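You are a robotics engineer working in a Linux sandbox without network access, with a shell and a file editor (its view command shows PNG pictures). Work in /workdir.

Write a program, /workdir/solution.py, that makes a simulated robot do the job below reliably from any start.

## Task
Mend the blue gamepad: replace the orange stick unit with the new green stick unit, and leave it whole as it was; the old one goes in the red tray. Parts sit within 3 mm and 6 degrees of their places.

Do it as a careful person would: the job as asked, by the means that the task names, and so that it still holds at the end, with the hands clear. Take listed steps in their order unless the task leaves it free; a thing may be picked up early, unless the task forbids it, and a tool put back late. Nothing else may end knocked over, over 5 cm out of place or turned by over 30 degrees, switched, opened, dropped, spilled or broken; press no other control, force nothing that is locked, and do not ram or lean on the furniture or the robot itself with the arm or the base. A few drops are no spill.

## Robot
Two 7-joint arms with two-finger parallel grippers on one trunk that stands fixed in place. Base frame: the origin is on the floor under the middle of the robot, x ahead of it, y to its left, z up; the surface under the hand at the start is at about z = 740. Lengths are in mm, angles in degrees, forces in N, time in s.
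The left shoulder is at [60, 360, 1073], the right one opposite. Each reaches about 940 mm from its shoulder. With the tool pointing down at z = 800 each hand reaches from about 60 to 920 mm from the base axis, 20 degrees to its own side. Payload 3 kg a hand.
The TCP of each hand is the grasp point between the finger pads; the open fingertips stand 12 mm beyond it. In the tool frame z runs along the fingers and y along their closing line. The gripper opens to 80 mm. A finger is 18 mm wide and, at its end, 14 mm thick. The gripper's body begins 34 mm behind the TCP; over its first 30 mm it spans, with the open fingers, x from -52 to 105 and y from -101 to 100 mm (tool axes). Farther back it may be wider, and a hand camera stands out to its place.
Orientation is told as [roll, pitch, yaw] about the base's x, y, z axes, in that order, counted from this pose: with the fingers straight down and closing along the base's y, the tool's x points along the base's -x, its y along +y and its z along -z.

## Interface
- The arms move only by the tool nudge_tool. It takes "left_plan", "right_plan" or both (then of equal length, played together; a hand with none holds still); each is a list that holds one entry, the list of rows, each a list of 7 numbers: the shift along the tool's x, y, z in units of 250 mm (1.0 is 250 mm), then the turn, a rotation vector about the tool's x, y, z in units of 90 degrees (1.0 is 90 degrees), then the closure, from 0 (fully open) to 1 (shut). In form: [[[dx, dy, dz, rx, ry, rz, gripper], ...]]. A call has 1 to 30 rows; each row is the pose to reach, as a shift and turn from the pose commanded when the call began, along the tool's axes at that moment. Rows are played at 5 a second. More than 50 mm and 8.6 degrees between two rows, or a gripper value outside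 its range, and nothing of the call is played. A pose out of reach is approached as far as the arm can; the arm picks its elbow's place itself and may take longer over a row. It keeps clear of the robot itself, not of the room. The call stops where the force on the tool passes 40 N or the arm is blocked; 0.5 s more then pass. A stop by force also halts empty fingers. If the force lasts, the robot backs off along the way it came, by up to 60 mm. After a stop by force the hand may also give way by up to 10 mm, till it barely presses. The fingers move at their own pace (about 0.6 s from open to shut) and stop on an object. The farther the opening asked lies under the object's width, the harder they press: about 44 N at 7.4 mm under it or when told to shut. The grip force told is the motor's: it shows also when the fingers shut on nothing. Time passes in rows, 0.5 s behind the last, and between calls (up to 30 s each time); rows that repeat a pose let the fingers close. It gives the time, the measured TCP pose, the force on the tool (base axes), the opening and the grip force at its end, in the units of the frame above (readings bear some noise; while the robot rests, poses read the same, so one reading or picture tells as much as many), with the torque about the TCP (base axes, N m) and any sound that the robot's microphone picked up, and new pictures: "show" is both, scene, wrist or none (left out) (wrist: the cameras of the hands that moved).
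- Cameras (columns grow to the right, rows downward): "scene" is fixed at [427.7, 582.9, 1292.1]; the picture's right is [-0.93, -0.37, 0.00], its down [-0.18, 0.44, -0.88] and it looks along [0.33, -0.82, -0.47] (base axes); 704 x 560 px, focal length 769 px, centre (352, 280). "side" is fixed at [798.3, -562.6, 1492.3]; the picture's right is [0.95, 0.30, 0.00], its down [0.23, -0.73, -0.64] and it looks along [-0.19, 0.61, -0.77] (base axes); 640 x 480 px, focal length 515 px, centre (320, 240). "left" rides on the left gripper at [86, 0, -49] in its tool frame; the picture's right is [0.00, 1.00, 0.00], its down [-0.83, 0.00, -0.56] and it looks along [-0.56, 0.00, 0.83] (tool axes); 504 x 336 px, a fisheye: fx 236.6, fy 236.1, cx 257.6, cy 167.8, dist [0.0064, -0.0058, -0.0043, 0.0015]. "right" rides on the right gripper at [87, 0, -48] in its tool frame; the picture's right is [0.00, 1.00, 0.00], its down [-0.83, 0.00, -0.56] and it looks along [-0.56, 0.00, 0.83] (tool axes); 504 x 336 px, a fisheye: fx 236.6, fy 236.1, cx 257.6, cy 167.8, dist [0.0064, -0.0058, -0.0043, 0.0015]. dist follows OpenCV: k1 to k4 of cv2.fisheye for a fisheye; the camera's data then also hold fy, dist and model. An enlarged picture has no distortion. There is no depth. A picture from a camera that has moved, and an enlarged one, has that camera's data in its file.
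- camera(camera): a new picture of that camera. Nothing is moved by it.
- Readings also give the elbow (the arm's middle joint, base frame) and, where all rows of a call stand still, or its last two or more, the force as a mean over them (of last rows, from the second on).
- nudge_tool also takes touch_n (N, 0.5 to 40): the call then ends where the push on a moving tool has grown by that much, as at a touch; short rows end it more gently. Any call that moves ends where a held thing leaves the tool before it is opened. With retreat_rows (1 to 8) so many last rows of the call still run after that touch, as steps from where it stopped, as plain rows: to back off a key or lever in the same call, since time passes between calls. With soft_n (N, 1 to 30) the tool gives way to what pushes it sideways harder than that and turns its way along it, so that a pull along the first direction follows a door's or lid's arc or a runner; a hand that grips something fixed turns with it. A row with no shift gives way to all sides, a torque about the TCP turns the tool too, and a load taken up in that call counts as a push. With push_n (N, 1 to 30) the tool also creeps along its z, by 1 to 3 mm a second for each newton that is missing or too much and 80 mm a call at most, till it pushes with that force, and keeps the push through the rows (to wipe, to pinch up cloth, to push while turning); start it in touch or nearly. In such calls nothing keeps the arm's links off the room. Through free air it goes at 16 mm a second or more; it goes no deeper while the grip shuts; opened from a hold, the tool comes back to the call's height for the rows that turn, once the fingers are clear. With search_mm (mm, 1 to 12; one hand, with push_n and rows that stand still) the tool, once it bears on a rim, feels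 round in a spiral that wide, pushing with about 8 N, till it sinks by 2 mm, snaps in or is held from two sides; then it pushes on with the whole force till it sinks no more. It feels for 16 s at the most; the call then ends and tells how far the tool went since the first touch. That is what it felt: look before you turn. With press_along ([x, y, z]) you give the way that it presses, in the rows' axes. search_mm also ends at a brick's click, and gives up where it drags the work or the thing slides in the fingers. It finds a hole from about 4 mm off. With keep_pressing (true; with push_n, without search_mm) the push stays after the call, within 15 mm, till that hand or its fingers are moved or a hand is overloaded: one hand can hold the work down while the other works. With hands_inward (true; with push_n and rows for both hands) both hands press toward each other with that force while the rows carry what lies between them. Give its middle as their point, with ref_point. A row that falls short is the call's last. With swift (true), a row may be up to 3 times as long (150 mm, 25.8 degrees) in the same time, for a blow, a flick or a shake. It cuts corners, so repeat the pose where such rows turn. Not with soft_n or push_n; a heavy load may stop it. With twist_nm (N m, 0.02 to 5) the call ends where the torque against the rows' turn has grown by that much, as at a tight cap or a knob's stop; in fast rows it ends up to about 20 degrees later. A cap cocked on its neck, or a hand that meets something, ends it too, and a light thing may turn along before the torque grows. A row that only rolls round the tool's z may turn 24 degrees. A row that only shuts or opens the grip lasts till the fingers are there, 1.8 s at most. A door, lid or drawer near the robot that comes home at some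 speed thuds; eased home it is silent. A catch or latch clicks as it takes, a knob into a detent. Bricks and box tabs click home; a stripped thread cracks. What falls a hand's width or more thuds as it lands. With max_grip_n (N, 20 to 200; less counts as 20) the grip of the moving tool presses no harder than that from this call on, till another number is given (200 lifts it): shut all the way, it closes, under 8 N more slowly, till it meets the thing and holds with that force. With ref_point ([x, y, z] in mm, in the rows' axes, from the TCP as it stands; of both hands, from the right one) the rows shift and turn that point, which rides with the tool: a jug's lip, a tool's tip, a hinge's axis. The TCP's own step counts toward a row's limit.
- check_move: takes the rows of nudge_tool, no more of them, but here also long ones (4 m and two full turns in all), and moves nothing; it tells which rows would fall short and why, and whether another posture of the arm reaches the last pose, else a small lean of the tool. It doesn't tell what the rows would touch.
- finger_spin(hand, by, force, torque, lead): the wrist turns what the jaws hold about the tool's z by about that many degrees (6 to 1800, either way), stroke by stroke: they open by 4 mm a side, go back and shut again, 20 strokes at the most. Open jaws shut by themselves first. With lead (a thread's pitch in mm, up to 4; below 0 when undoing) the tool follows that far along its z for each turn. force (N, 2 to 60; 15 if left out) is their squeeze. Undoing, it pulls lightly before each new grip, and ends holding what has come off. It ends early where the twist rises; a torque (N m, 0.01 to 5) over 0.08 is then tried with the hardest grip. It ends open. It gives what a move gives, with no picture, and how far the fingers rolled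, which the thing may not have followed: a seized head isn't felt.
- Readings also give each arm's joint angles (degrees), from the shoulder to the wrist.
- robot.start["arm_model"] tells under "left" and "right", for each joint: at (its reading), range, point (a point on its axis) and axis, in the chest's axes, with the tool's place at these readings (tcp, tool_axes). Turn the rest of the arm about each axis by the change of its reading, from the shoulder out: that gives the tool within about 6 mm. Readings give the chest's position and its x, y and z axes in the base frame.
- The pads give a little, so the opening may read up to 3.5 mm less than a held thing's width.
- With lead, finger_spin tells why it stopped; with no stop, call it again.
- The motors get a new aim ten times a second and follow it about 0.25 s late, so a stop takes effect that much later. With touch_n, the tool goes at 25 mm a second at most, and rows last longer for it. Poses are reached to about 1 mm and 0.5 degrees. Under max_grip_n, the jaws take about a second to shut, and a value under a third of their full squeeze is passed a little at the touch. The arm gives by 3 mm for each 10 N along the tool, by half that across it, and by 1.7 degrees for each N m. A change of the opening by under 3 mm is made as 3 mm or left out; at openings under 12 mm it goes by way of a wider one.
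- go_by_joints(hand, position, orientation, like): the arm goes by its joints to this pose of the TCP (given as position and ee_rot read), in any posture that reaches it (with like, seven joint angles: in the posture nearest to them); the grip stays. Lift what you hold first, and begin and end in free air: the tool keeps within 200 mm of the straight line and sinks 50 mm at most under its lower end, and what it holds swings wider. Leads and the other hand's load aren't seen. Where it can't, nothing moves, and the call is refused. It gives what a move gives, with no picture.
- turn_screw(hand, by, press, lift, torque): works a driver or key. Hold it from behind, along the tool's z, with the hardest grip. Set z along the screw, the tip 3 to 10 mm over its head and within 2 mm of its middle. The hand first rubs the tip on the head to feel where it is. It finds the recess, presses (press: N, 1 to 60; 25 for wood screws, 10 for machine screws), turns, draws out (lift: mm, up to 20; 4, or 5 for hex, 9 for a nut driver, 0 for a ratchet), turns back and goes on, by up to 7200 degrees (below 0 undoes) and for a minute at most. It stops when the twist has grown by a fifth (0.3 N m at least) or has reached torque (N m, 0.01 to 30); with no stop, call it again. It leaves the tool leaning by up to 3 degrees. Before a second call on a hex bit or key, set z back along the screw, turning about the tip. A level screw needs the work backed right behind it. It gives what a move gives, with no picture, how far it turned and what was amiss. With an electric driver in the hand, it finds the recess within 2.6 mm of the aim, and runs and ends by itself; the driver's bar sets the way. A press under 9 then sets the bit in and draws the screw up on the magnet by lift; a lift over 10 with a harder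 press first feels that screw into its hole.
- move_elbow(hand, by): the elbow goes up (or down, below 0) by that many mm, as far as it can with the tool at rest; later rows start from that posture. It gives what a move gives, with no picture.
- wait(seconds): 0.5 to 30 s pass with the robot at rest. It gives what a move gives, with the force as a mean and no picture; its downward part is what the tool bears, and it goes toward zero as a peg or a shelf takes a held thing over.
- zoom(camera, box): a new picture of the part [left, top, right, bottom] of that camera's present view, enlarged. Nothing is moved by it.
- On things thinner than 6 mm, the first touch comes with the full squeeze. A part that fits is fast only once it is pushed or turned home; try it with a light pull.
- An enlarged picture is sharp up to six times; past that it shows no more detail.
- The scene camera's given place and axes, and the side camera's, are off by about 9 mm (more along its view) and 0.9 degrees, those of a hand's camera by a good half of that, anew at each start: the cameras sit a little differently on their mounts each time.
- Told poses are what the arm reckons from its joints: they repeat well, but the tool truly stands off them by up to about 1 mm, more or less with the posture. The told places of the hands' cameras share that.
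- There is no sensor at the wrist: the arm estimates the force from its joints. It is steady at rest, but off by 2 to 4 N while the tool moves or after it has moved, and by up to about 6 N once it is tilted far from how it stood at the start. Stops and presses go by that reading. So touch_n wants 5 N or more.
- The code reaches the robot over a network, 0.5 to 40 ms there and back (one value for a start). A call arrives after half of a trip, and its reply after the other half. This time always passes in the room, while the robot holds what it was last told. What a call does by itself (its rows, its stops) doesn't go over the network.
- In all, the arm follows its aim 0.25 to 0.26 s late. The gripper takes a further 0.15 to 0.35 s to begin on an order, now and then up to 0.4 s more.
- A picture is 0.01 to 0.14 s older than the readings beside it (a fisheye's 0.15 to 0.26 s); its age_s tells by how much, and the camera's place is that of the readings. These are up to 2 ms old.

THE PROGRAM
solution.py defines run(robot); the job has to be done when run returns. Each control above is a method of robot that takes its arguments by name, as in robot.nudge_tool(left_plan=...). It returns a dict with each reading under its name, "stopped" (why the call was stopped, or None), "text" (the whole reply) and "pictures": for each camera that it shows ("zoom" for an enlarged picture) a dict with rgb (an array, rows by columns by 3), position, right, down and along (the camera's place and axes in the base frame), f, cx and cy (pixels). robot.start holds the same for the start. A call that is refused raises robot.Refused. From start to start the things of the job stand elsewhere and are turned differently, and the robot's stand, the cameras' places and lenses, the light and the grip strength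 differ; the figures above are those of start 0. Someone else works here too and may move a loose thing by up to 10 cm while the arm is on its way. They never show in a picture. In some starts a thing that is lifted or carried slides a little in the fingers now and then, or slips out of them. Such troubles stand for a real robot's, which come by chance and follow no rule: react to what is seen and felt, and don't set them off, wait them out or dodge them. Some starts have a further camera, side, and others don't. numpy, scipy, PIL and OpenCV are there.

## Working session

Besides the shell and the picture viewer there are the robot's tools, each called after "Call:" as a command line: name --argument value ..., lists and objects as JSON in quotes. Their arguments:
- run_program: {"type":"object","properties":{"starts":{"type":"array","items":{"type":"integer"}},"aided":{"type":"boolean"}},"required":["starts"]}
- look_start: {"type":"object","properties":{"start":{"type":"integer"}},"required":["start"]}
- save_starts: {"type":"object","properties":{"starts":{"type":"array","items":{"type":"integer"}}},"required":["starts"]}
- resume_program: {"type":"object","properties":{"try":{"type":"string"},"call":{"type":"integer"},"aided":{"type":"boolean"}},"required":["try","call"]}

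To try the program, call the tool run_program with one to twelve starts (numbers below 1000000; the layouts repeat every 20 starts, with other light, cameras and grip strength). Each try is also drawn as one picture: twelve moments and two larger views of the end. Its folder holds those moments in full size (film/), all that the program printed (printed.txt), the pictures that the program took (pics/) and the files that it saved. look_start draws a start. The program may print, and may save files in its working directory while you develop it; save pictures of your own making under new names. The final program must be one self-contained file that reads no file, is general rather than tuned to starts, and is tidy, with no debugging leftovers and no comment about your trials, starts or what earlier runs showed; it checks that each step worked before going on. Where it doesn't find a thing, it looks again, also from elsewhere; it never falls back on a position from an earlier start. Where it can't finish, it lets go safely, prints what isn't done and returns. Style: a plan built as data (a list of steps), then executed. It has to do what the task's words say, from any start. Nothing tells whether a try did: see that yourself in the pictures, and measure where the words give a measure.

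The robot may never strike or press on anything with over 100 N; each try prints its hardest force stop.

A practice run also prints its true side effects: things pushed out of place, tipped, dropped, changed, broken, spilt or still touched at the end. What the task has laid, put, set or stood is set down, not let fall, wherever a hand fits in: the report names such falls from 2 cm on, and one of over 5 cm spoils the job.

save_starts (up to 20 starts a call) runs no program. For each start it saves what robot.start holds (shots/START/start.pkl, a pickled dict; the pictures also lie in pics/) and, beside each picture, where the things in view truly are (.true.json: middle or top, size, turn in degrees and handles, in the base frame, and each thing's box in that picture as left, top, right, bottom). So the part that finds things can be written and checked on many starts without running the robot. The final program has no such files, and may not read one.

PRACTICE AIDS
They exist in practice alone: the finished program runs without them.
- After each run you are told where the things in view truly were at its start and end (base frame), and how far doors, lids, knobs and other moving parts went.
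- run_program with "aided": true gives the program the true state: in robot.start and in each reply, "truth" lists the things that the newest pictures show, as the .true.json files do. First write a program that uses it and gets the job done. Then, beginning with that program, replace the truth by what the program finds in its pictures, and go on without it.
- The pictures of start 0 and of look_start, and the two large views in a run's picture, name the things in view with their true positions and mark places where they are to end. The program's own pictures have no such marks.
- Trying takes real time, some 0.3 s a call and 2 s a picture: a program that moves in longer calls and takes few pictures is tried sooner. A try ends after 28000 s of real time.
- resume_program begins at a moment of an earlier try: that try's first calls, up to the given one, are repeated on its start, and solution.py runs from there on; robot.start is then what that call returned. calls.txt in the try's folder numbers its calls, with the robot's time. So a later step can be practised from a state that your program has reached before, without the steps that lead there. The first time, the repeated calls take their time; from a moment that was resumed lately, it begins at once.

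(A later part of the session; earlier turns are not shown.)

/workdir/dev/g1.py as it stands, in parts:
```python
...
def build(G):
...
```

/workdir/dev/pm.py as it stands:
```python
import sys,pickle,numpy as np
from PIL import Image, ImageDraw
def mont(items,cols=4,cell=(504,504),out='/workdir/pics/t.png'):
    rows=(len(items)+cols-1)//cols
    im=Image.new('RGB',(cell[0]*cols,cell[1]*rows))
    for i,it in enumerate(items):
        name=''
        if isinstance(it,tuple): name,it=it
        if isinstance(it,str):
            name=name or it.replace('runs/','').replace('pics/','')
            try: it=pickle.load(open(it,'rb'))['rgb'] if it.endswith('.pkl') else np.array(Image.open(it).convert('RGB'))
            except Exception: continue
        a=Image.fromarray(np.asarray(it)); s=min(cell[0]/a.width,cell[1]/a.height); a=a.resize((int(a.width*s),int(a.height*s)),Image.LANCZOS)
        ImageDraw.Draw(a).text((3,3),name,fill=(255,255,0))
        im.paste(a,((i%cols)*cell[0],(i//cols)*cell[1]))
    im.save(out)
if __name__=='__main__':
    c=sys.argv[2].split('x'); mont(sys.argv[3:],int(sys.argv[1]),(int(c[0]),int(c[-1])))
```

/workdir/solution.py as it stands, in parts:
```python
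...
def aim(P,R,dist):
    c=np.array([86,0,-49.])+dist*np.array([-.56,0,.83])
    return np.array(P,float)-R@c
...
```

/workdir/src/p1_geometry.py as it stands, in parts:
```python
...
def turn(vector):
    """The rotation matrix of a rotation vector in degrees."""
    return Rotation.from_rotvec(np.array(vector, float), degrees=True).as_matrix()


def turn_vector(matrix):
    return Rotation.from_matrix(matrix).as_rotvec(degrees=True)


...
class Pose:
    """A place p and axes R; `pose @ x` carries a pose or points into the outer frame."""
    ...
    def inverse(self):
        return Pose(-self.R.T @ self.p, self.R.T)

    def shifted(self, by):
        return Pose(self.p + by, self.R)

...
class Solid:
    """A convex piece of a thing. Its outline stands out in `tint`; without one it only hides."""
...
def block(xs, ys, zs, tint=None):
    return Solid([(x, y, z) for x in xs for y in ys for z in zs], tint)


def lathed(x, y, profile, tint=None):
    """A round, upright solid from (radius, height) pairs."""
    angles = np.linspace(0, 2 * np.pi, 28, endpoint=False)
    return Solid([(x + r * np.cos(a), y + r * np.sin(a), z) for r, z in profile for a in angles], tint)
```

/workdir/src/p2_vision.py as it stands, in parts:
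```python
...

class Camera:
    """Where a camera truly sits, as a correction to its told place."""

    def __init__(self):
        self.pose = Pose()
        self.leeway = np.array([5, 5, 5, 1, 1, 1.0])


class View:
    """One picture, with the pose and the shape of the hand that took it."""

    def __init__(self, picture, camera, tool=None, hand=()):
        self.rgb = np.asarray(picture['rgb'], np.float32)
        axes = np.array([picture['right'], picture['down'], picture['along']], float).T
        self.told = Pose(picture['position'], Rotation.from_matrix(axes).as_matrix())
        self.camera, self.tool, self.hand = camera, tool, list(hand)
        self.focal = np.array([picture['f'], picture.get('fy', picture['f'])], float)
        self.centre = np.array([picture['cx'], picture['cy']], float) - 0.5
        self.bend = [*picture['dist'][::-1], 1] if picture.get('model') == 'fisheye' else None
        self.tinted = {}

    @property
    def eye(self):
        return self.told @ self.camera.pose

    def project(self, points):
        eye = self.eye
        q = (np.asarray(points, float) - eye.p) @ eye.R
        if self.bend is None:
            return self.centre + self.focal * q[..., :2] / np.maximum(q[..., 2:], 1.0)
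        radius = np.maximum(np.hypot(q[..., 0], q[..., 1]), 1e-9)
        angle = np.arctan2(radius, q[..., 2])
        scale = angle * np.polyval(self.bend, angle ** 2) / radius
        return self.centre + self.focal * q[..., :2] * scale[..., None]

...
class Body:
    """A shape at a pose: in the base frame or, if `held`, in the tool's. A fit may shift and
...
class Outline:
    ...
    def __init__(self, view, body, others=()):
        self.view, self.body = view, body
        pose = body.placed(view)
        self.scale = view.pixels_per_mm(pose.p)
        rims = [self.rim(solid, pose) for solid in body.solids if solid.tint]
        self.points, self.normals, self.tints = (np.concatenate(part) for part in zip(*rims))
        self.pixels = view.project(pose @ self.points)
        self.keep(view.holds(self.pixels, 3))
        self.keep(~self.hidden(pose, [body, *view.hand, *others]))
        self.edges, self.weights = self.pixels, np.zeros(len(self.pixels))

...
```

View /workdir/pics/t.png

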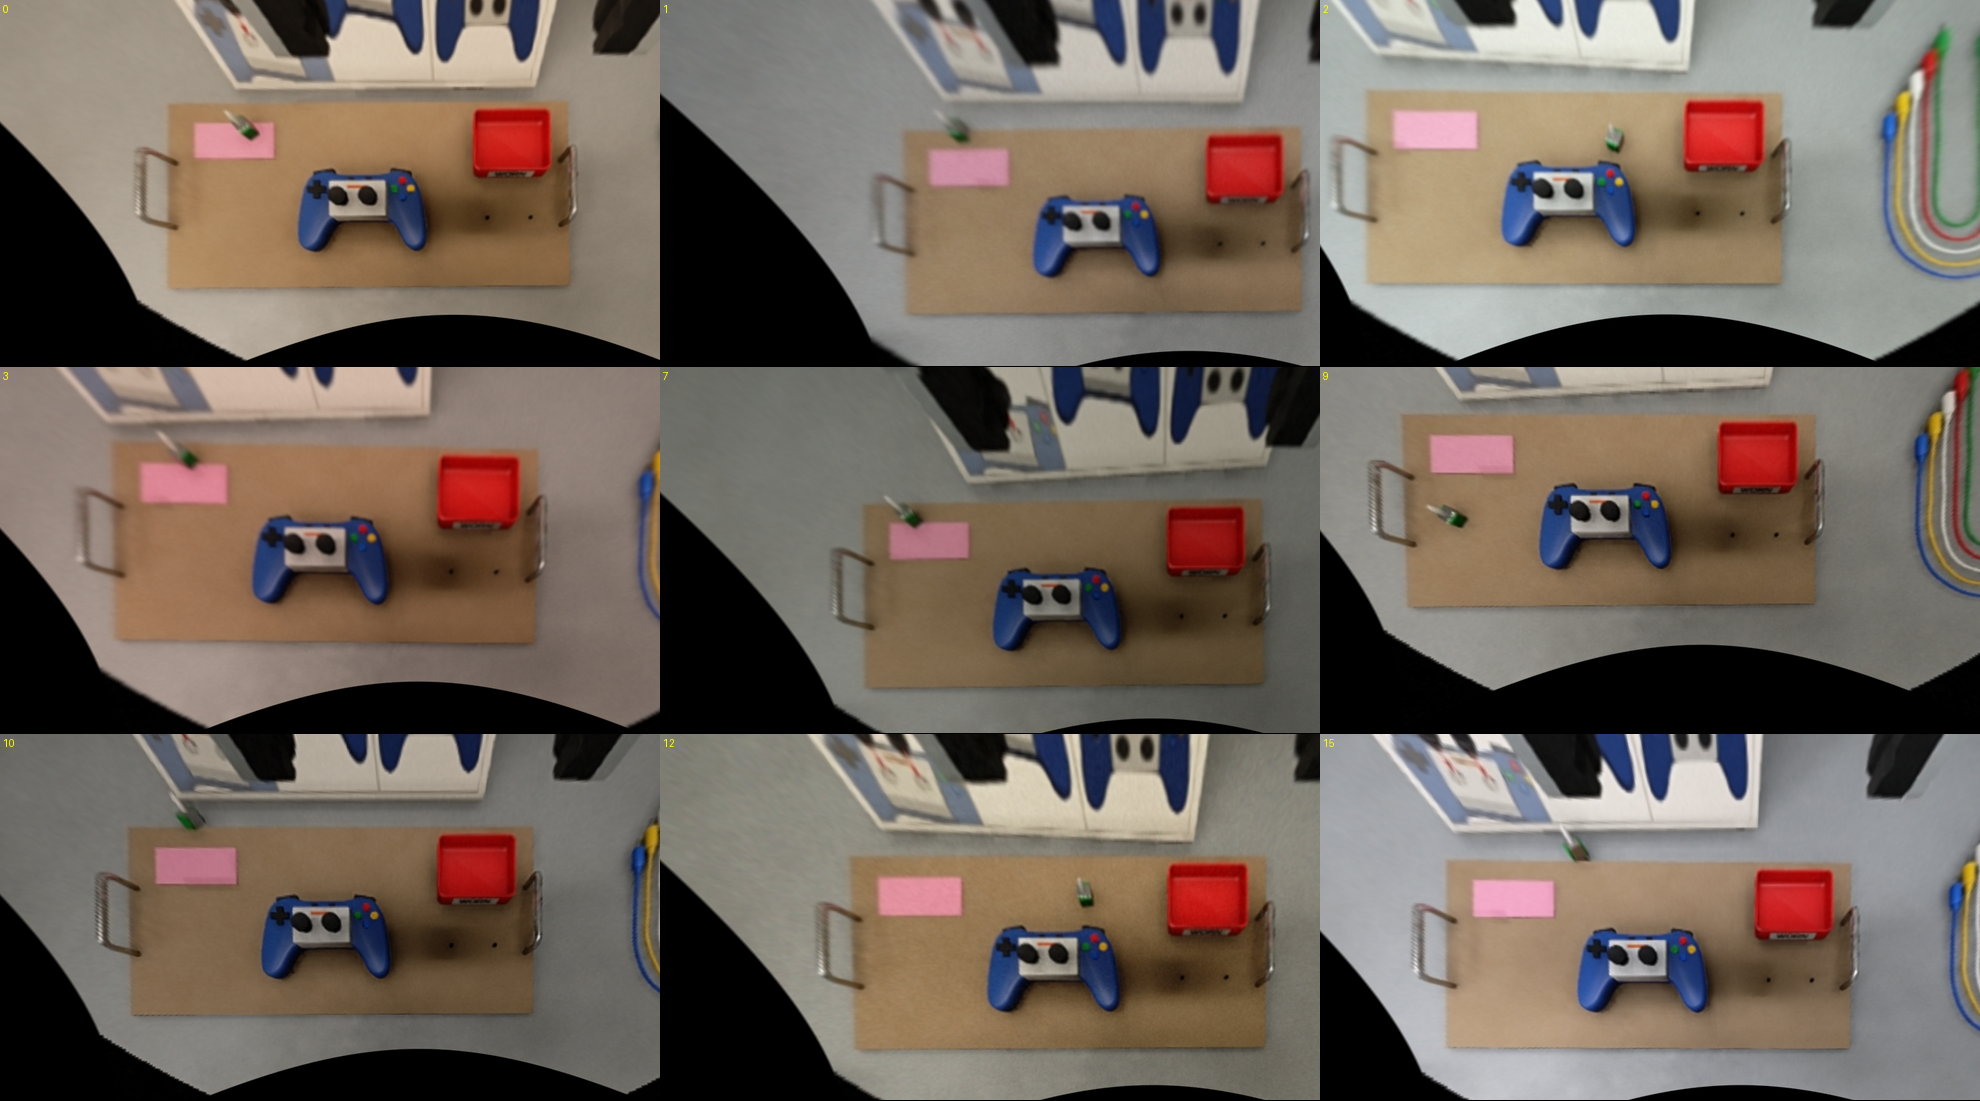

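```bash
cd /workdir; python3 - <<'EOF'
s=open('src/p2_vision.py').read()
a=s.index('class Camera:'); b=s.index('    def project(self, points):')
s=s[:a]+'''class Camera:
    """A hand's camera: its pose on the tool, its wide lens and the gains that make grey grey."""

    def __init__(self, picture, tool):
        axes = np.array([picture['right'], picture['down'], picture['along']], float).T
        self.pose = tool.inverse() @ Pose(picture['position'], Rotation.from_matrix(axes).as_matrix())
        self.leeway = np.array([5, 5, 5, 1, 1, 1.0])
        self.wide, self.gains = picture, np.ones(3, np.float32)

    def balance(self, picture):
        pixels = np.asarray(picture['rgb'], np.float32).reshape(-1, 3)
        pixels = pixels[pixels.min(axis=1) > 25]
        level = pixels.mean(axis=1, keepdims=True)
        self.gains = 150 / np.median(level) / np.median(pixels / level, axis=0)


class View:
    """One picture, with the pose and the shape of the hand that took it."""

    def __init__(self, picture, camera, tool, hand):
        self.rgb = np.asarray(picture['rgb'], np.float32) * camera.gains
        self.camera, self.tool, self.hand = camera, tool, hand
        self.focal = np.array([picture['f'], picture.get('fy', picture['f'])], float)
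        self.centre = np.array([picture['cx'], picture['cy']], float) - 0.5
        self.bend = [*picture['dist'][::-1], 1] if picture.get('model') == 'fisheye' else None
        self.tinted = {}

    @property
    def eye(self):
        return self.tool @ self.camera.pose

'''+s[b:]
s=s.replace("[body, *view.hand, *others]","[body, view.hand, *others]")
open('src/p2_vision.py','w').write(s)
EOF
cat > src/p3_shapes.py <<'EOF'

# ---------------------------------------------------------------- shapes (mm, z up from the foot)

def hand_shape(opening):
    """The black pads, the fingers and the palm, in the tool's frame."""
    inner = opening / 2 if opening > 1 else -1.35
    solids = [block((-31, 31), (-101, 101), (-100, -34))]
    for side in (-1, 1):
        solids += [
            block((-7.35, 7.35), (side * inner, side * (inner + 10)), (-6.3, 10.95), 'dark'),
            block((-7.3, 7.3), (side * (inner + 10.8), side * (inner + 15)), (-6.3, 11.5)),
            Solid([(x, side * (inner + y), z) for x in (-8, 8)
                   for y, z in ((8.3, -6.3), (16.5, -6.3), (25, -34), (34, -34))])]
    return Body(solids, Pose(), held=True)


def unit_shape(colour):
    plates = [block((-7.5, 7.5), (side * 8.5, side * 11), (1, 15), colour) for side in (-1, 1)]
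    return plates + [block((-9, 9), (-8.5, 8.5), (0, 17)), lathed(0, 0, [(3, 17), (3, 26), (1.3, 31)])]


# The gamepad's origin is on the board under the cover's middle; its handles point along -x.
BUTTON = [(4.83, 26.9), (4.83, 27.3), (3.4, 28.7)]
GAMEPAD = [
    lathed(24.7, -54.5, BUTTON, 'not blue'), lathed(14.1, -65.1, BUTTON, 'not blue'),
    lathed(14.1, -43.9, BUTTON, 'not blue'),
    block((2.8, 25.4), (50.8, 58.4), (25.5, 28.25), 'not blue'),
    block((10.3, 17.9), (43.3, 65.9), (25.5, 28.25), 'not blue'),
    block((26.35, 29.55), (7.25, 14.95), (25.7, 26.05), 'not blue'),
    block((26.35, 29.55), (-14.95, -7.25), (25.7, 26.05), 'not blue'),
    block((22.3, 32), (-40, 40), (2, 25.3)), block((-22, 22), (-40, 40), (2, 14.8)),
    block((-30, 22), (35.4, 70), (2, 25.3)), block((-30, 22), (-70, -35.4), (2, 25.3))]
COVER = [
    Solid([(sx * (21.95 - a), sy * (35.15 - b), z) for sx in (-1, 1) for sy in (-1, 1)
           for a, b, z in ((1, 1, 19), (0, 1, 18), (1, 0, 18), (0, 1, 0), (1, 0, 0))], 'white'),
    block((12.05, 15.6), (-12.1, 12.1), (19, 19.1), 'orange')]
THUMB = [lathed(0, 0, [(10.5, 10.2), (10.5, 15.8), (9, 17.1)], 'dark'),
         lathed(0, 0, [(7.55, 2), (7.55, 10.2)], 'dark')]
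PEG = [lathed(0, 0, [(3, 0), (3, 5), (1.3, 10)], 'dark')]

EOF
cat > src/p5_hand.py <<'EOF'

# ---------------------------------------------------------------- the hands

class Trouble(Exception):
    """A step did not work out."""


def pointing(yaw, lean=0.0, toward=180.0):
    """Tool axes: fingers down and turned by yaw, the wrist leaning toward a compass angle."""
    hinge = turn(toward * UP) @ [0, 1, 0]
    return turn(lean * hinge) @ turn(yaw * UP) @ DOWNWARD


class Hand:
    def __init__(self, robot, side):
        self.robot, self.side = robot, side
        self.read(robot.start)
        self.aim, self.width = self.pose, 80.0
        self.camera = Camera(robot.start['pictures'][side], self.pose)

    def read(self, reply):
        axes = Rotation.from_euler('xyz', reply[self.side + '_ee_rot'], degrees=True).as_matrix()
        self.pose = Pose(reply[self.side + '_position'], axes @ DOWNWARD)
        self.opening = reply[self.side + '_opening']
        self.force = np.array(reply[self.side + '_ft_force'], float)
        self.reply = reply

    def rows(self, goal, pace=45.0):
        shift = self.aim.R.T @ (goal.p - self.aim.p)
        spin = turn_vector(self.aim.R.T @ goal.R)
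        count = int(np.clip(np.ceil(max(np.linalg.norm(shift) / pace, np.linalg.norm(spin) / 7.5)), 1, 27))
        return [[*map(float, np.r_[shift / 250, spin / 90] * (k + 1) / count), 1 - self.width / 80]
                for k in range(count)]

    def move(self, goal, pace=45.0, dwell=0, **options):
        """Goes straight to the goal; tells whether it got there unhindered."""
        rows = self.rows(goal, pace)
        self.read(self.robot.nudge_tool(**{self.side + '_plan': [rows + rows[-1:] * dwell]}, **options))
        arrived = not self.reply['stopped'] and np.linalg.norm(self.pose.p - goal.p) < 4
        self.aim = goal if arrived and 'push_n' not in options else self.pose
        return arrived

    def set_jaws(self, width, **options):
        self.width = width
        self.move(self.aim, dwell=3, **options)

    def view(self, picture):
        return View(picture, self.camera, self.pose, hand_shape(self.opening))

    def look_wide(self):
        return self.view(self.robot.camera(camera=self.side)['pictures'][self.side])

    def look(self, point, radius):
        """An enlarged picture of what lies within `radius` mm of a point."""
        wide = self.view(self.camera.wide)
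        size = np.array(wide.rgb.shape[1::-1])
        half = np.clip(wide.focal[0] * np.arctan2(radius, np.linalg.norm(point - wide.eye.p)), 42, 150)
        middle = np.clip(wide.project(point), half, size - half)
        box = [int(edge) for edge in np.r_[middle - half, middle + half]]
        return self.view(self.robot.zoom(camera=self.side, box=box)['pictures']['zoom'])

    def facing(self, point, axes, distance):
        """The tool pose from which the camera looks straight at a point."""
        mount = self.camera.pose
        return Pose(point - axes @ (mount @ [0, 0, distance]), axes)

EOF
cat > dev/tail_hooks.py <<'EOF'

# ======================= dev hooks
import pickle as _pk, time as _time
np.set_printoptions(suppress=True, precision=2, linewidth=200)
_LOG=open('log.txt','w',buffering=1); _N=[0]; _TAG=['']; _TRUTH={}
def log(*a): print(*a,file=_LOG)
def _truth(r):
    for t in r.get('truth',[]) or []:
        if 'centre' in t: _TRUTH.setdefault(t['name'],[]).append(t)
_view=Hand.view
def _v(self,picture):
    v=_view(self,picture)
    if picture is not self.camera.wide:
        _N[0]+=1; v.n=_N[0]; d=dict(picture); d.update(tool=(self.pose.p,self.pose.R),opening=self.opening,side=self.side,mount=(self.camera.pose.p,self.camera.pose.R),gains=self.camera.gains,tag=_TAG[0],truth=getattr(self.robot,'last',{}).get('truth'))
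        _pk.dump(d,open(f'v{_N[0]:03d}.pkl','wb')); log('  view',_N[0],self.side,_TAG[0])
    return v
Hand.view=_v
_move=Hand.move
def _m(self,goal,*a,**k):
    ok=_move(self,goal,*a,**k); r=self.reply
    extra=[l for l in r['text'].split('\n') if l.strip() and not l.startswith(('left_','right_','time_s','chest'))]
    log(f"#{getattr(self.robot,'n',0)} t{r['time_s']}",self.side[0],goal.p.round(1),'err',(self.pose.p-goal.p).round(1),turn_vector(self.pose.R@goal.R.T).round(1),'F',self.force.round(0),'o',self.opening,{x:y for x,y in k.items() if x not in('dwell','pace','press_along')} or '',extra or '')
    return ok
Hand.move=_m
class _Spy:
    def __init__(s,robot): s._r=robot; s.start=robot.start; s.Refused=robot.Refused; s.n=0; s.last={}
    def __getattr__(s,name):
        f=getattr(s._r,name)
        def g(**k):
            r=f(**k); s.n+=1; s.last=r; return r
        return g
EOF
cat > dev/t1.py <<'EOF'
def run(robot):
    robot=_Spy(robot)
    L=Hand(robot,'left'); R=Hand(robot,'right')
    T={t['name']:t for t in robot.start['truth']}
    b=np.array(T['brown work board']['centre']); C=np.array([b[0]-21,b[1],746]); U=np.array([t for t in robot.start['truth'] if t['name']=='green stick unit'][0]['centre'])
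    def calib(H):
        _TAG[0]='pad0'; H.move(H.facing(C+[0,0,30],pointing(0),190),dwell=1)
        H.camera.balance(H.look_wide().__dict__ and robot.last['pictures'][H.side])
        H.look(C+[0,0,30],80)
        _TAG[0]='f80'; H.look(H.pose@[0,0,2],65)
        H.set_jaws(0); _TAG[0]='f0'; H.look(H.pose@[0,0,2],20); H.set_jaws(30)
    def unit(H):
        for i,(ax,d) in enumerate([(pointing(0,10),200),(pointing(0,10),135)]):
            _TAG[0]=f'unit{i}'; H.move(H.facing(U,ax,d),dwell=1); H.look(U,28)
        _TAG[0]='unit2'; ax=pointing(0,10); H.move(Pose(U+[0,0,14]-ax[:,2]*25,ax),dwell=1); H.look(U,28)
        H.move(H.aim.shifted([-60,0,120]))
    L.move(Pose([480,430,1000],pointing(0)))
    R.move(Pose([600,-40,1000],pointing(0)),dwell=1); _TAG[0]='survey'; R.look_wide()
    calib(R)
    _TAG[0]='pad90'; R.move(R.facing(C+[0,0,30],pointing(90),170),dwell=1); R.look(C+[0,0,30],75)
    _TAG[0]='hover'; P=Pose(C+[-3,-17.5,75],pointing(90)); R.move(P,dwell=1); R.look(C+[0,0,30],75)
    for d in ([0,0,-5],[0,0,-5],[.5,0,0],[.5,0,0],[0,.5,0],[0,.5,0],[0,0,0],[0,0,0],[0,0,5],[0,0,5]): R.move(R.aim.shifted(d))
    for k,v in enumerate((-167,-226)):
        Q=C+[-20,v,5]; _TAG[0]=f'peg{k}'; R.move(Pose(Q+[0,0,75],pointing(90))); R.move(Pose(Q+[0,0,45],pointing(90)),dwell=1); R.look(Q,20)
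    R.move(R.aim.shifted([0,0,50]))
    Q=C+[-20,-196,5]; _TAG[0]='peg2'; R.move(R.facing(Q,pointing(0),150),dwell=1); R.look(Q,45)
    Q=C+[81,-195,15]; _TAG[0]='tray'; R.move(Pose(Q+[0,0,70],pointing(0)),dwell=1); R.look(Q,70)
    R.move(R.aim.shifted([-60,0,100]))
    if np.hypot(*(U[:2]-[60,-360]))<np.hypot(*(U[:2]-[60,360])): unit(R)
    else:
        R.move(Pose([480,-430,1000],pointing(0))); calib(L); L.move(L.aim.shifted([0,0,40])); unit(L)
EOF
cat > build.sh <<'EOF'
#!/bin/bash
# usage: build.sh [test-file]   (no argument: the clean program; "dev": with logging)
cd /workdir
cat src/p*.py > solution.py
if [ -n "$1" ]; then cat dev/tail_hooks.py >> solution.py; cat dev/$1.py >> solution.py; fi
python3 -c "import ast;ast.parse(open('/workdir/solution.py').read())"
EOF
chmod +x build.sh; ./build.sh t1
```

```text
(no output)
```

Call:
run_program --starts '[0,10,12,15,18,8]' --aided true

```text
start 0: the program ran to its end; ended at 47 s after 52 calls; force stops 0; side effects: none; picture: runs/011_start0/film.png
truly, at the start (base frame, mm): green stick unit middle [787.0, 112.0, 763.0], turned 38.0 degrees; black thumb grip middle [676.0, -32.0, 787.0], turned -90.0 degrees; black thumb grip middle [676.0, -67.0, 787.0], turned -90.0 degrees; stick cover middle [679.0, -50.0, 771.0], turned -90.0 degrees; mend tray top [760.0, -245.0, 750.0], turned -90.0 degrees; red tray middle [760.0, -245.0, 757.0], turned -90.0 degrees; blue gamepad middle [672.0, -50.0, 760.0], turned -90.0 degrees; brown work board middle [700.0, -50.0, 762.0], turned -90.0 degrees; blue jack plug middle [788.0, -476.0, 746.0], turned -90.0 degrees; yellow jack plug middle [816.0, -494.0, 746.0], turned -90.0 degrees; blue gamepad leaflet middle [947.0, -74.0, 873.0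], turned -90.0 degrees; blue patch lead middle [653.0, -578.0, 742.0]; yellow patch lead middle [678.0, -578.0, 742.0]; white patch lead middle [704.0, -578.0, 742.0]; white jack plug middle [844.0, -512.0, 746.0], turned -90.0 degrees; red patch lead middle [731.0, -578.0, 742.0]
truly, at the end (base frame, mm): green stick unit middle [736.0, 111.0, 762.0], turned 32.0 degrees; black thumb grip middle [676.0, -32.0, 787.0], turned -90.0 degrees; black thumb grip middle [676.0, -67.0, 787.0], turned -90.0 degrees; stick cover middle [679.0, -50.0, 771.0], turned -90.0 degrees; mend tray top [760.0, -245.0, 750.0], turned -90.0 degrees; blue gamepad middle [672.0, -50.0, 760.0], turned -90.0 degrees; brown work board middle [700.0, -50.0, 762.0], turned -90.0 degrees; blue gamepad leaflet middle [947.0, -74.0, 873.0], turned -90.0 degrees; blue patch lead middle [653.0, -578.0, 742.0]; yellow patch lead middle [678.0, -578.0, 742.0]; white patch lead middle [704.0, -578.0, 742.0]; red patch lead middle [731.0, -578.0, 742.0]; red tray middle [760.0, -245.0, 757.0], turned -90.0 degrees; blue jack plug middle [788.0, -476.0, 746.0], turned -90.0 degrees; green patch lead middle [758.0, -578.0, 742.0]; yellow jack plug middle [816.0, -494.0, 746.0], turned -90.0 degrees

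start 10: the program ran to its end; ended at 49 s after 52 calls; force stops 0; side effects: none; picture: runs/011_start10/film.png
truly, at the start (base frame, mm): green stick unit middle [839.0, 188.0, 759.0], turned -17.0 degrees; black thumb grip middle [676.0, 18.0, 787.0], turned -90.0 degrees; black thumb grip middle [676.0, -17.0, 787.0], turned -90.0 degrees; stick cover middle [679.0, 0.0, 771.0], turned -90.0 degrees; mend tray top [760.0, -195.0, 750.0], turned -90.0 degrees; red tray middle [760.0, -195.0, 757.0], turned -90.0 degrees; blue gamepad middle [672.0, 0.0, 760.0], turned -90.0 degrees; brown work board middle [700.0, 0.0, 762.0], turned -90.0 degrees; blue patch lead middle [654.0, -528.0, 742.0]; blue jack plug middle [788.0, -426.0, 746.0], turned -90.0 degrees; yellow patch lead middle [679.0, -528.0, 742.0]; white patch lead middle [704.0, -528.0, 742.0]
truly, at the end (base frame, mm): green stick unit middle [839.0, 188.0, 759.0], turned -17.0 degrees; black thumb grip middle [676.0, 18.0, 787.0], turned -90.0 degrees; black thumb grip middle [676.0, -17.0, 787.0], turned -90.0 degrees; stick cover middle [679.0, 0.0, 771.0], turned -90.0 degrees; mend tray top [760.0, -195.0, 750.0], turned -90.0 degrees; brown work board middle [700.0, 0.0, 762.0], turned -90.0 degrees; blue gamepad middle [672.0, 0.0, 760.0], turned -90.0 degrees; blue gamepad leaflet middle [965.0, 0.0, 873.0], turned -90.0 degrees; blue patch lead middle [654.0, -528.0, 742.0]; yellow patch lead middle [679.0, -528.0, 742.0]; white patch lead middle [704.0, -528.0, 742.0]; red patch lead middle [731.0, -528.0, 742.0]; green patch lead middle [758.0, -528.0, 742.0]; blue jack plug middle [788.0, -426.0, 746.0], turned -90.0 degrees; red tray middle [760.0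, -195.0, 757.0], turned -90.0 degrees; yellow jack plug middle [816.0, -444.0, 746.0], turned -90.0 degrees

start 12: the program ran to its end; ended at 38 s after 43 calls; force stops 0; side effects: none; picture: runs/011_start12/film.png
truly, at the start (base frame, mm): green stick unit middle [722.0, -137.0, 761.0], turned -173.0 degrees; black thumb grip middle [626.0, -82.0, 787.0], turned -90.0 degrees; black thumb grip middle [626.0, -117.0, 787.0], turned -90.0 degrees; stick cover middle [629.0, -100.0, 771.0], turned -90.0 degrees; mend tray top [710.0, -295.0, 750.0], turned -90.0 degrees; blue gamepad middle [622.0, -100.0, 760.0], turned -90.0 degrees; brown work board middle [650.0, -100.0, 762.0], turned -90.0 degrees; blue gamepad leaflet middle [904.0, -75.0, 873.0], turned -92.0 degrees; red tray middle [710.0, -295.0, 757.0], turned -90.0 degrees; yellow cloth middle [599.0, 452.0, 763.0], its own corners [[597.0, 458.0, 741.0], [569.0, 357.0, 741.0], [582.0, 427.0, 800.0], [620.0, 570.0, 741.0]], 22% lying open
truly, at the end (base frame, mm): green stick unit middle [722.0, -137.0, 761.0], turned -173.0 degrees; black thumb grip middle [626.0, -82.0, 787.0], turned -90.0 degrees; black thumb grip middle [626.0, -117.0, 787.0], turned -90.0 degrees; stick cover middle [629.0, -100.0, 771.0], turned -90.0 degrees; mend tray top [710.0, -295.0, 750.0], turned -90.0 degrees; blue gamepad middle [622.0, -100.0, 760.0], turned -90.0 degrees; brown work board middle [650.0, -100.0, 762.0], turned -90.0 degrees; red tray middle [710.0, -295.0, 757.0], turned -90.0 degrees; blue gamepad leaflet middle [904.0, -75.0, 873.0], turned -92.0 degrees; yellow cloth middle [599.0, 452.0, 763.0], its own corners [[597.0, 458.0, 741.0], [569.0, 357.0, 741.0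], [582.0, 427.0, 800.0], [620.0, 570.0, 741.0]], 22% lying open; blue jack plug middle [738.0, -526.0, 746.0], turned -90.0 degrees

start 15: the program ran to its end; ended at 47 s after 52 calls; force stops 0; side effects: none; picture: runs/011_start15/film.png
truly, at the start (base frame, mm): green stick unit middle [793.0, 99.0, 758.0], turned -50.0 degrees; black thumb grip middle [626.0, 18.0, 787.0], turned -90.0 degrees; black thumb grip middle [626.0, -17.0, 787.0], turned -90.0 degrees; stick cover middle [629.0, 0.0, 771.0], turned -90.0 degrees; mend tray top [710.0, -195.0, 750.0], turned -90.0 degrees; blue gamepad middle [622.0, 0.0, 760.0], turned -90.0 degrees; brown work board middle [650.0, 0.0, 762.0], turned -90.0 degrees; yellow cloth middle [599.0, 552.0, 763.0], its own corners [[597.0, 558.0, 741.0], [569.0, 457.0, 741.0], [581.0, 527.0, 800.0], [620.0, 670.0, 741.0]], 22% lying open; red tray middle [710.0, -195.0, 757.0], turned -90.0 degrees; blue gamepad leaflet middle [920.0, 64.0, 873.0], turned -89.0 degrees; blue jack plug middle [738.0, -426.0, 746.0], turned -90.0 degrees; blue patch lead middle [604.0, -528.0, 742.0]; yellow patch lead middle [629.0, -528.0, 742.0]
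truly, at the end (base frame, mm): green stick unit middle [793.0, 99.0, 758.0], turned -50.0 degrees; black thumb grip middle [626.0, 18.0, 787.0], turned -90.0 degrees; black thumb grip middle [626.0, -17.0, 787.0], turned -90.0 degrees; stick cover middle [629.0, 0.0, 771.0], turned -90.0 degrees; mend tray top [710.0, -195.0, 750.0], turned -90.0 degrees; blue gamepad leaflet middle [920.0, 64.0, 873.0], turned -89.0 degrees; blue gamepad middle [622.0, 0.0, 760.0], turned -90.0 degrees; brown work board middle [650.0, 0.0, 762.0], turned -90.0 degrees; blue patch lead middle [604.0, -528.0, 742.0]; yellow patch lead middle [629.0, -528.0, 742.0]; white patch lead middle [654.0, -528.0, 742.0]; red tray middle [710.0, -195.0, 757.0], turned -90.0 degrees; red patch lead middle [681.0, -528.0, 742.0]; green patch lead middle [708.0, -528.0, 742.0]; blue jack plug middle [738.0, -426.0, 746.0], turned -90.0 degrees; yellow jack plug middle [766.0, -444.0, 746.0], turned -90.0 degrees

start 18: the program ran to its end; ended at 39 s after 43 calls; force stops 0; side effects: none; picture: runs/011_start18/film.png
truly, at the start (base frame, mm): green stick unit middle [823.0, -67.0, 761.0], turned 78.0 degrees; black thumb grip middle [726.0, -32.0, 787.0], turned -90.0 degrees; black thumb grip middle [726.0, -67.0, 787.0], turned -90.0 degrees; stick cover middle [729.0, -50.0, 771.0], turned -90.0 degrees; mend tray top [810.0, -245.0, 750.0], turned -90.0 degrees; blue gamepad middle [722.0, -50.0, 760.0], turned -90.0 degrees; brown work board middle [750.0, -50.0, 762.0], turned -90.0 degrees
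truly, at the end (base frame, mm): green stick unit middle [823.0, -67.0, 761.0], turned 78.0 degrees; black thumb grip middle [726.0, -32.0, 787.0], turned -90.0 degrees; black thumb grip middle [726.0, -67.0, 787.0], turned -90.0 degrees; stick cover middle [729.0, -50.0, 771.0], turned -90.0 degrees; mend tray top [810.0, -245.0, 750.0], turned -90.0 degrees; blue gamepad middle [722.0, -50.0, 760.0], turned -90.0 degrees; brown work board middle [750.0, -50.0, 762.0], turned -90.0 degrees; red tray middle [810.0, -245.0, 757.0], turned -90.0 degrees; blue gamepad leaflet middle [1007.0, -72.0, 873.0], turned -93.0 degrees; yellow cloth middle [699.0, 501.0, 763.0], its own corners [[698.0, 508.0, 741.0], [669.0, 407.0, 741.0], [682.0, 477.0, 800.0], [720.0, 619.0, 741.0]], 22% lying open

start 8: the program ran to its end; ended at 46 s after 52 calls; force stops 0; side effects: none; picture: runs/011_start8/film.png
truly, at the start (base frame, mm): green stick unit middle [698.0, 62.0, 761.0], turned 86.0 degrees; black thumb grip middle [626.0, 68.0, 787.0], turned -90.0 degrees; black thumb grip middle [626.0, 33.0, 787.0], turned -90.0 degrees; stick cover middle [629.0, 50.0, 771.0], turned -90.0 degrees; mend tray top [710.0, -145.0, 750.0], turned -90.0 degrees; blue gamepad middle [622.0, 50.0, 760.0], turned -90.0 degrees; brown work board middle [650.0, 50.0, 762.0], turned -90.0 degrees; red tray middle [710.0, -145.0, 757.0], turned -90.0 degrees; yellow cloth middle [599.0, 601.0, 763.0], its own corners [[598.0, 608.0, 741.0], [569.0, 507.0, 741.0], [582.0, 577.0, 800.0], [620.0, 719.0, 741.0]], 22% lying open; blue jack plug middle [738.0, -376.0, 746.0], turned -90.0 degrees; blue gamepad leaflet middle [907.0, 25.0, 873.0], turned -89.0 degrees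; blue patch lead middle [603.0, -478.0, 742.0]; yellow patch lead middle [628.0, -478.0, 742.0]; white patch lead middle [654.0, -478.0, 742.0]; yellow jack plug middle [766.0, -394.0, 746.0], turned -90.0 degrees; red patch lead middle [681.0, -478.0, 742.0]
truly, at the end (base frame, mm): green stick unit middle [698.0, 62.0, 761.0], turned 86.0 degrees; black thumb grip middle [626.0, 68.0, 787.0], turned -90.0 degrees; black thumb grip middle [626.0, 33.0, 787.0], turned -90.0 degrees; stick cover middle [629.0, 50.0, 771.0], turned -90.0 degrees; mend tray top [710.0, -145.0, 750.0], turned -90.0 degrees; blue gamepad middle [622.0, 50.0, 760.0], turned -90.0 degrees; brown work board middle [650.0, 50.0, 762.0], turned -90.0 degrees; red tray middle [710.0, -145.0, 757.0], turned -90.0 degrees; blue gamepad leaflet middle [907.0, 25.0, 873.0], turned -89.0 degrees; blue patch lead middle [603.0, -478.0, 742.0]; yellow patch lead middle [628.0, -478.0, 742.0]; white patch lead middle [654.0, -478.0, 742.0]; red patch lead middle [681.0, -478.0, 742.0]; green patch lead middle [708.0, -478.0, 742.0]; blue jack plug middle [738.0, -376.0, 746.0], turned -90.0 degrees; yellow jack plug middle [766.0, -394.0, 746.0], turned -90.0 degrees
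```

```bash
cd /workdir; grep -v view runs/011_start0/log.txt | cut -c1-230; grep -h -A1 "unit" runs/011_start1[08]/log.txt | cut -c1-260; python3 dev/pm.py 6 330 $(for s in 0 10 12 15 18 8; do grep -E "unit" runs/011_start$s/log.txt | awk -v s=$s '{printf "runs/011_start%d/v%03d.pkl ", s, $2}'; done) runs/011_start0/v0{06,07,08,09,10,11}.pkl
```

```text
#1 t2.0 l [ 480.  430. 1000.] err [-0.1  0.3 -0.3] [-0.2  0.  -0.1] F [-2.  0.  1.] o 80.0  ["left joints allow a turn about the tool's z of: [240.0, -130.0]"]
#2 t4.0 r [ 600.  -40. 1000.] err [-0.2  0.2 -0.4] [0. 0. 0.] F [-1. -0.  1.] o 80.0  ["right joints allow a turn about the tool's z of: [90.0, -270.0]"]
#4 t5.4 r [658.6 -50.6 884.6] err [ 0.3 -0.3  0. ] [0. 0. 0.] F [-0. -2.  0.] o 80.0  ["right joints allow a turn about the tool's z of: [120.0, -260.0]"]
#8 t7.8 r [658.6 -50.6 884.6] err [ 0.2 -0.2  0.1] [0. 0. 0.] F [-0. -2.  0.] o 0.0  ["right joints allow a turn about the tool's z of: [120.0, -260.0]"]
#10 t9.5 r [658.6 -50.6 884.6] err [ 0.2 -0.2  0.1] [0. 0. 0.] F [-0. -2.  0.] o 30.0  ["right joints allow a turn about the tool's z of: [120.0, -260.0]"]
#11 t12.6 r [679.6 -59.2 868. ] err [ 0.3  0.4 -0. ] [-0.2  0.1 -0.2] F [-1. -1.  1.] o 30.0  ["right joints allow a turn about the tool's z of: [210.0, -170.0]"]
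#13 t13.8 r [676.  -67.5 821. ] err [ 0.1  0.  -0.2] [-0.2  0.1 -0.2] F [-1. -1.  1.] o 30.0  ["right joints allow a turn about the tool's z of: [210.0, -170.0]"]
#15 t14.5 r [676.  -67.5 816. ] err [0.  0.3 0.7] [-0.2  0.1 -0.3] F [-1. -1.  1.] o 30.0  ["right joints allow a turn about the tool's z of: [210.0, -170.0]"]
#16 t15.3 r [676.  -67.5 811. ] err [0.5 0.1 0.3] [-0.2  0.  -0.3] F [-2. -1.  1.] o 30.0  ["right joints allow a turn about the tool's z of: [210.0, -170.0]"]
#17 t16.0 r [676.5 -67.5 811. ] err [-0.2  0.1  0.2] [-0.2  0.1 -0.3] F [-2. -1.  1.] o 30.0  ["right joints allow a turn about the tool's z of: [210.0, -170.0]"]
#18 t16.7 r [677.  -67.5 811. ] err [0.2 0.6 0.2] [-0.2  0.1 -0.3] F [-1. -0.  0.] o 30.0  ["right joints allow a turn about the tool's z of: [210.0, -170.0]"]
#19 t17.4 r [677. -67. 811.] err [0.2 0.1 0.3] [-0.2  0.1 -0.3] F [-2. -1.  0.] o 30.0  ["right joints allow a turn about the tool's z of: [210.0, -170.0]"]
#20 t18.1 r [677.  -66.5 811. ] err [-0.1  0.1  0.5] [-0.2  0.1 -0.3] F [-1. -0.  0.] o 30.0  ["right joints allow a turn about the tool's z of: [210.0, -170.0]"]
#21 t18.8 r [677.  -66.5 811. ] err [-0.1  0.1  0.5] [-0.2  0.1 -0.3] F [-1. -0.  0.] o 30.0  ["right joints allow a turn about the tool's z of: [210.0, -170.0]"]
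#22 t19.6 r [677.  -66.5 811. ] err [-0.1  0.1  0.5] [-0.2  0.1 -0.3] F [-1. -0.  0.] o 30.0  ["right joints allow a turn about the tool's z of: [210.0, -170.0]"]
#23 t20.3 r [677.  -66.5 816. ] err [-0.2  0.3  0.4] [-0.2  0.1 -0.3] F [-2. -0.  1.] o 30.0  ["right joints allow a turn about the tool's z of: [210.0, -170.0]"]
#24 t21.0 r [677.  -66.5 821. ] err [ 0.2  0.1 -0.1] [-0.2  0.1 -0.3] F [-1. -0. -0.] o 30.0  ["right joints allow a turn about the tool's z of: [210.0, -170.0]"]
#25 t22.6 r [ 659. -217.  826.] err [ 0.1 -0.2  0.6] [ 0.1 -0.1 -0.2] F [-1.  0.  1.] o 30.0  ["right joints allow a turn about the tool's z of: [230.0, -170.0]"]
#26 t23.5 r [ 659. -217.  796.] err [0.5 0.1 0.3] [ 0.   0.  -0.2] F [-2. -1.  1.] o 30.0  ["right joints allow a turn about the tool's z of: [230.0, -170.0]"]
#28 t24.4 r [ 659. -276.  826.] err [ 0.1  0.7 -0.4] [ 0.1 -0.1 -0.1] F [-1.  1. -0.] o 30.0  ["right joints allow a turn about the tool's z of: [230.0, -160.0]"]
#29 t25.3 r [ 659. -276.  796.] err [ 0.1  0.3 -0.1] [-0.  -0.1 -0.2] F [-0.  1.  1.] o 30.0  ["right joints allow a turn about the tool's z of: [230.0, -160.0]"]
#31 t26.3 r [ 659. -276.  846.] err [-0.3  0.5 -0.2] [ 0.   0.  -0.2] F [-1. -0.  1.] o 30.0  ["right joints allow a turn about the tool's z of: [230.0, -160.0]"]
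#32 t29.4 r [ 661.  -246.6  826.5] err [ 0.5 -0.   0.3] [-0.1  0.   0. ] F [-1. -0.  2.] o 30.0  ["right joints allow a turn about the tool's z of: [140.0, -250.0]"]
#34 t30.7 r [ 760. -245.  831.] err [-0.7 -0.1 -0.4] [-0.1  0.1  0.1] F [-2. -1.  0.] o 30.0  ["right joints allow a turn about the tool's z of: [130.0, -240.0]"]
#36 t32.0 r [ 700. -245.  931.] err [ 0.4 -0.2  0.4] [-0.1 -0.1  0.1] F [-1.  0.  2.] o 30.0  ["right joints allow a turn about the tool's z of: [140.0, -250.0]"]
#37 t33.9 r [ 480. -430. 1000.] err [-0.3 -0.1 -0.4] [ 0.  -0.2  0.2] F [-1. -1.  2.] o 30.0  ["right joints allow a turn about the tool's z of: [130.0, -240.0]"]
#38 t37.0 l [657.9 -50.4 884.1] err [-1.1 -0.6 -1.4] [ 0.1  0.1 -0. ] F [-1. -1. -1.] o 80.0  ["left joints allow a turn about the tool's z of: [270.0, -100.0]"]
#42 t39.3 l [657.9 -50.4 884.1] err [-0.7 -0.2 -0.6] [0.  0.1 0. ] F [ 0. -0. -0.] o 0.0  ["left joints allow a turn about the tool's z of: [270.0, -100.0]"]
#44 t41.2 l [657.9 -50.4 884.1] err [-0.8 -0.1 -0.3] [0.  0.1 0. ] F [ 1. -1. -0.] o 30.0  ["left joints allow a turn about the tool's z of: [270.0, -100.0]"]
#45 t42.0 l [657.9 -50.4 924.1] err [-0.5  0.1 -0.5] [0.  0.1 0. ] F [-1.  0.  1.] o 30.0  ["left joints allow a turn about the tool's z of: [270.0, -90.0]"]
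#46 t43.8 l [740.5 111.6 873. ] err [-0.3  0.3 -0.1] [0.1 0.  0. ] F [-2. -1. -1.] o 30.0  ["left joints allow a turn about the tool's z of: [260.0, -120.0]"]
#48 t45.0 l [785.8 111.6 826.4] err [-0.5  0.3 -0.1] [0.1 0.1 0. ] F [-1. -1. -1.] o 30.0  ["left joints allow a turn about the tool's z of: [250.0, -110.0]"]
#50 t45.9 l [782.7 112.  801.6] err [-0.6 -0.1 -0.2] [0.1 0.  0. ] F [-2. -2. -1.] o 30.0  ["left joints allow a turn about the tool's z of: [250.0, -120.0]"]
#52 t47.0 l [722.7 112.  921.6] err [-0.2 -0.1 -0.7] [ 0.1 -0.1  0. ] F [-2.  1. -1.] o 30.0  ["left joints allow a turn about the tool's z of: [260.0, -120.0]"]
  view 16 left unit0
#48 t46.6 l [837.5 188.5 822.2] err [ 0.2  0.4 -0.3] [ 0.2 -0.  -0.1] F [-2. -1. -0.] o 30.0  ["left joints allow a turn about the tool's z of: [240.0, -120.0]"]
  view 17 left unit1
#50 t47.5 l [834.7 188.  797.6] err [ 0.4 -0.3  0.3] [ 0.2 -0.1 -0.1] F [-0.  0.  0.] o 30.0  ["left joints allow a turn about the tool's z of: [240.0, -120.0]"]
  view 18 left unit2
#52 t48.7 l [774.7 188.  917.6] err [ 0.2  0.1 -0.7] [ 0.1 -0.3 -0.1] F [-1. -2. -1.] o 30.0  ["left joints allow a turn about the tool's z of: [250.0, -130.0]"]
--
  view 12 right unit0
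#39 t36.2 r [821.7 -66.8 824.3] err [-0.1 -0.6 -0.1] [ 0.1 -0.  -0.1] F [ 0. -0.  0.] o 29.9  ["right joints allow a turn about the tool's z of: [100.0, -250.0]"]
  view 13 right unit1
#41 t37.2 r [818.7 -67.  799.6] err [-0.4 -0.2  0.3] [ 0.1 -0.  -0.1] F [-0.  0.  0.] o 29.9  ["right joints allow a turn about the tool's z of: [100.0, -250.0]"]
  view 14 right unit2
#43 t38.5 r [758.7 -67.  919.6] err [ 0.1 -0.1  0.4] [ 0.2 -0.2 -0.2] F [-1.  0. -0.] o 29.9  ["right joints allow a turn about the tool's z of: [110.0, -260.0]"]
```

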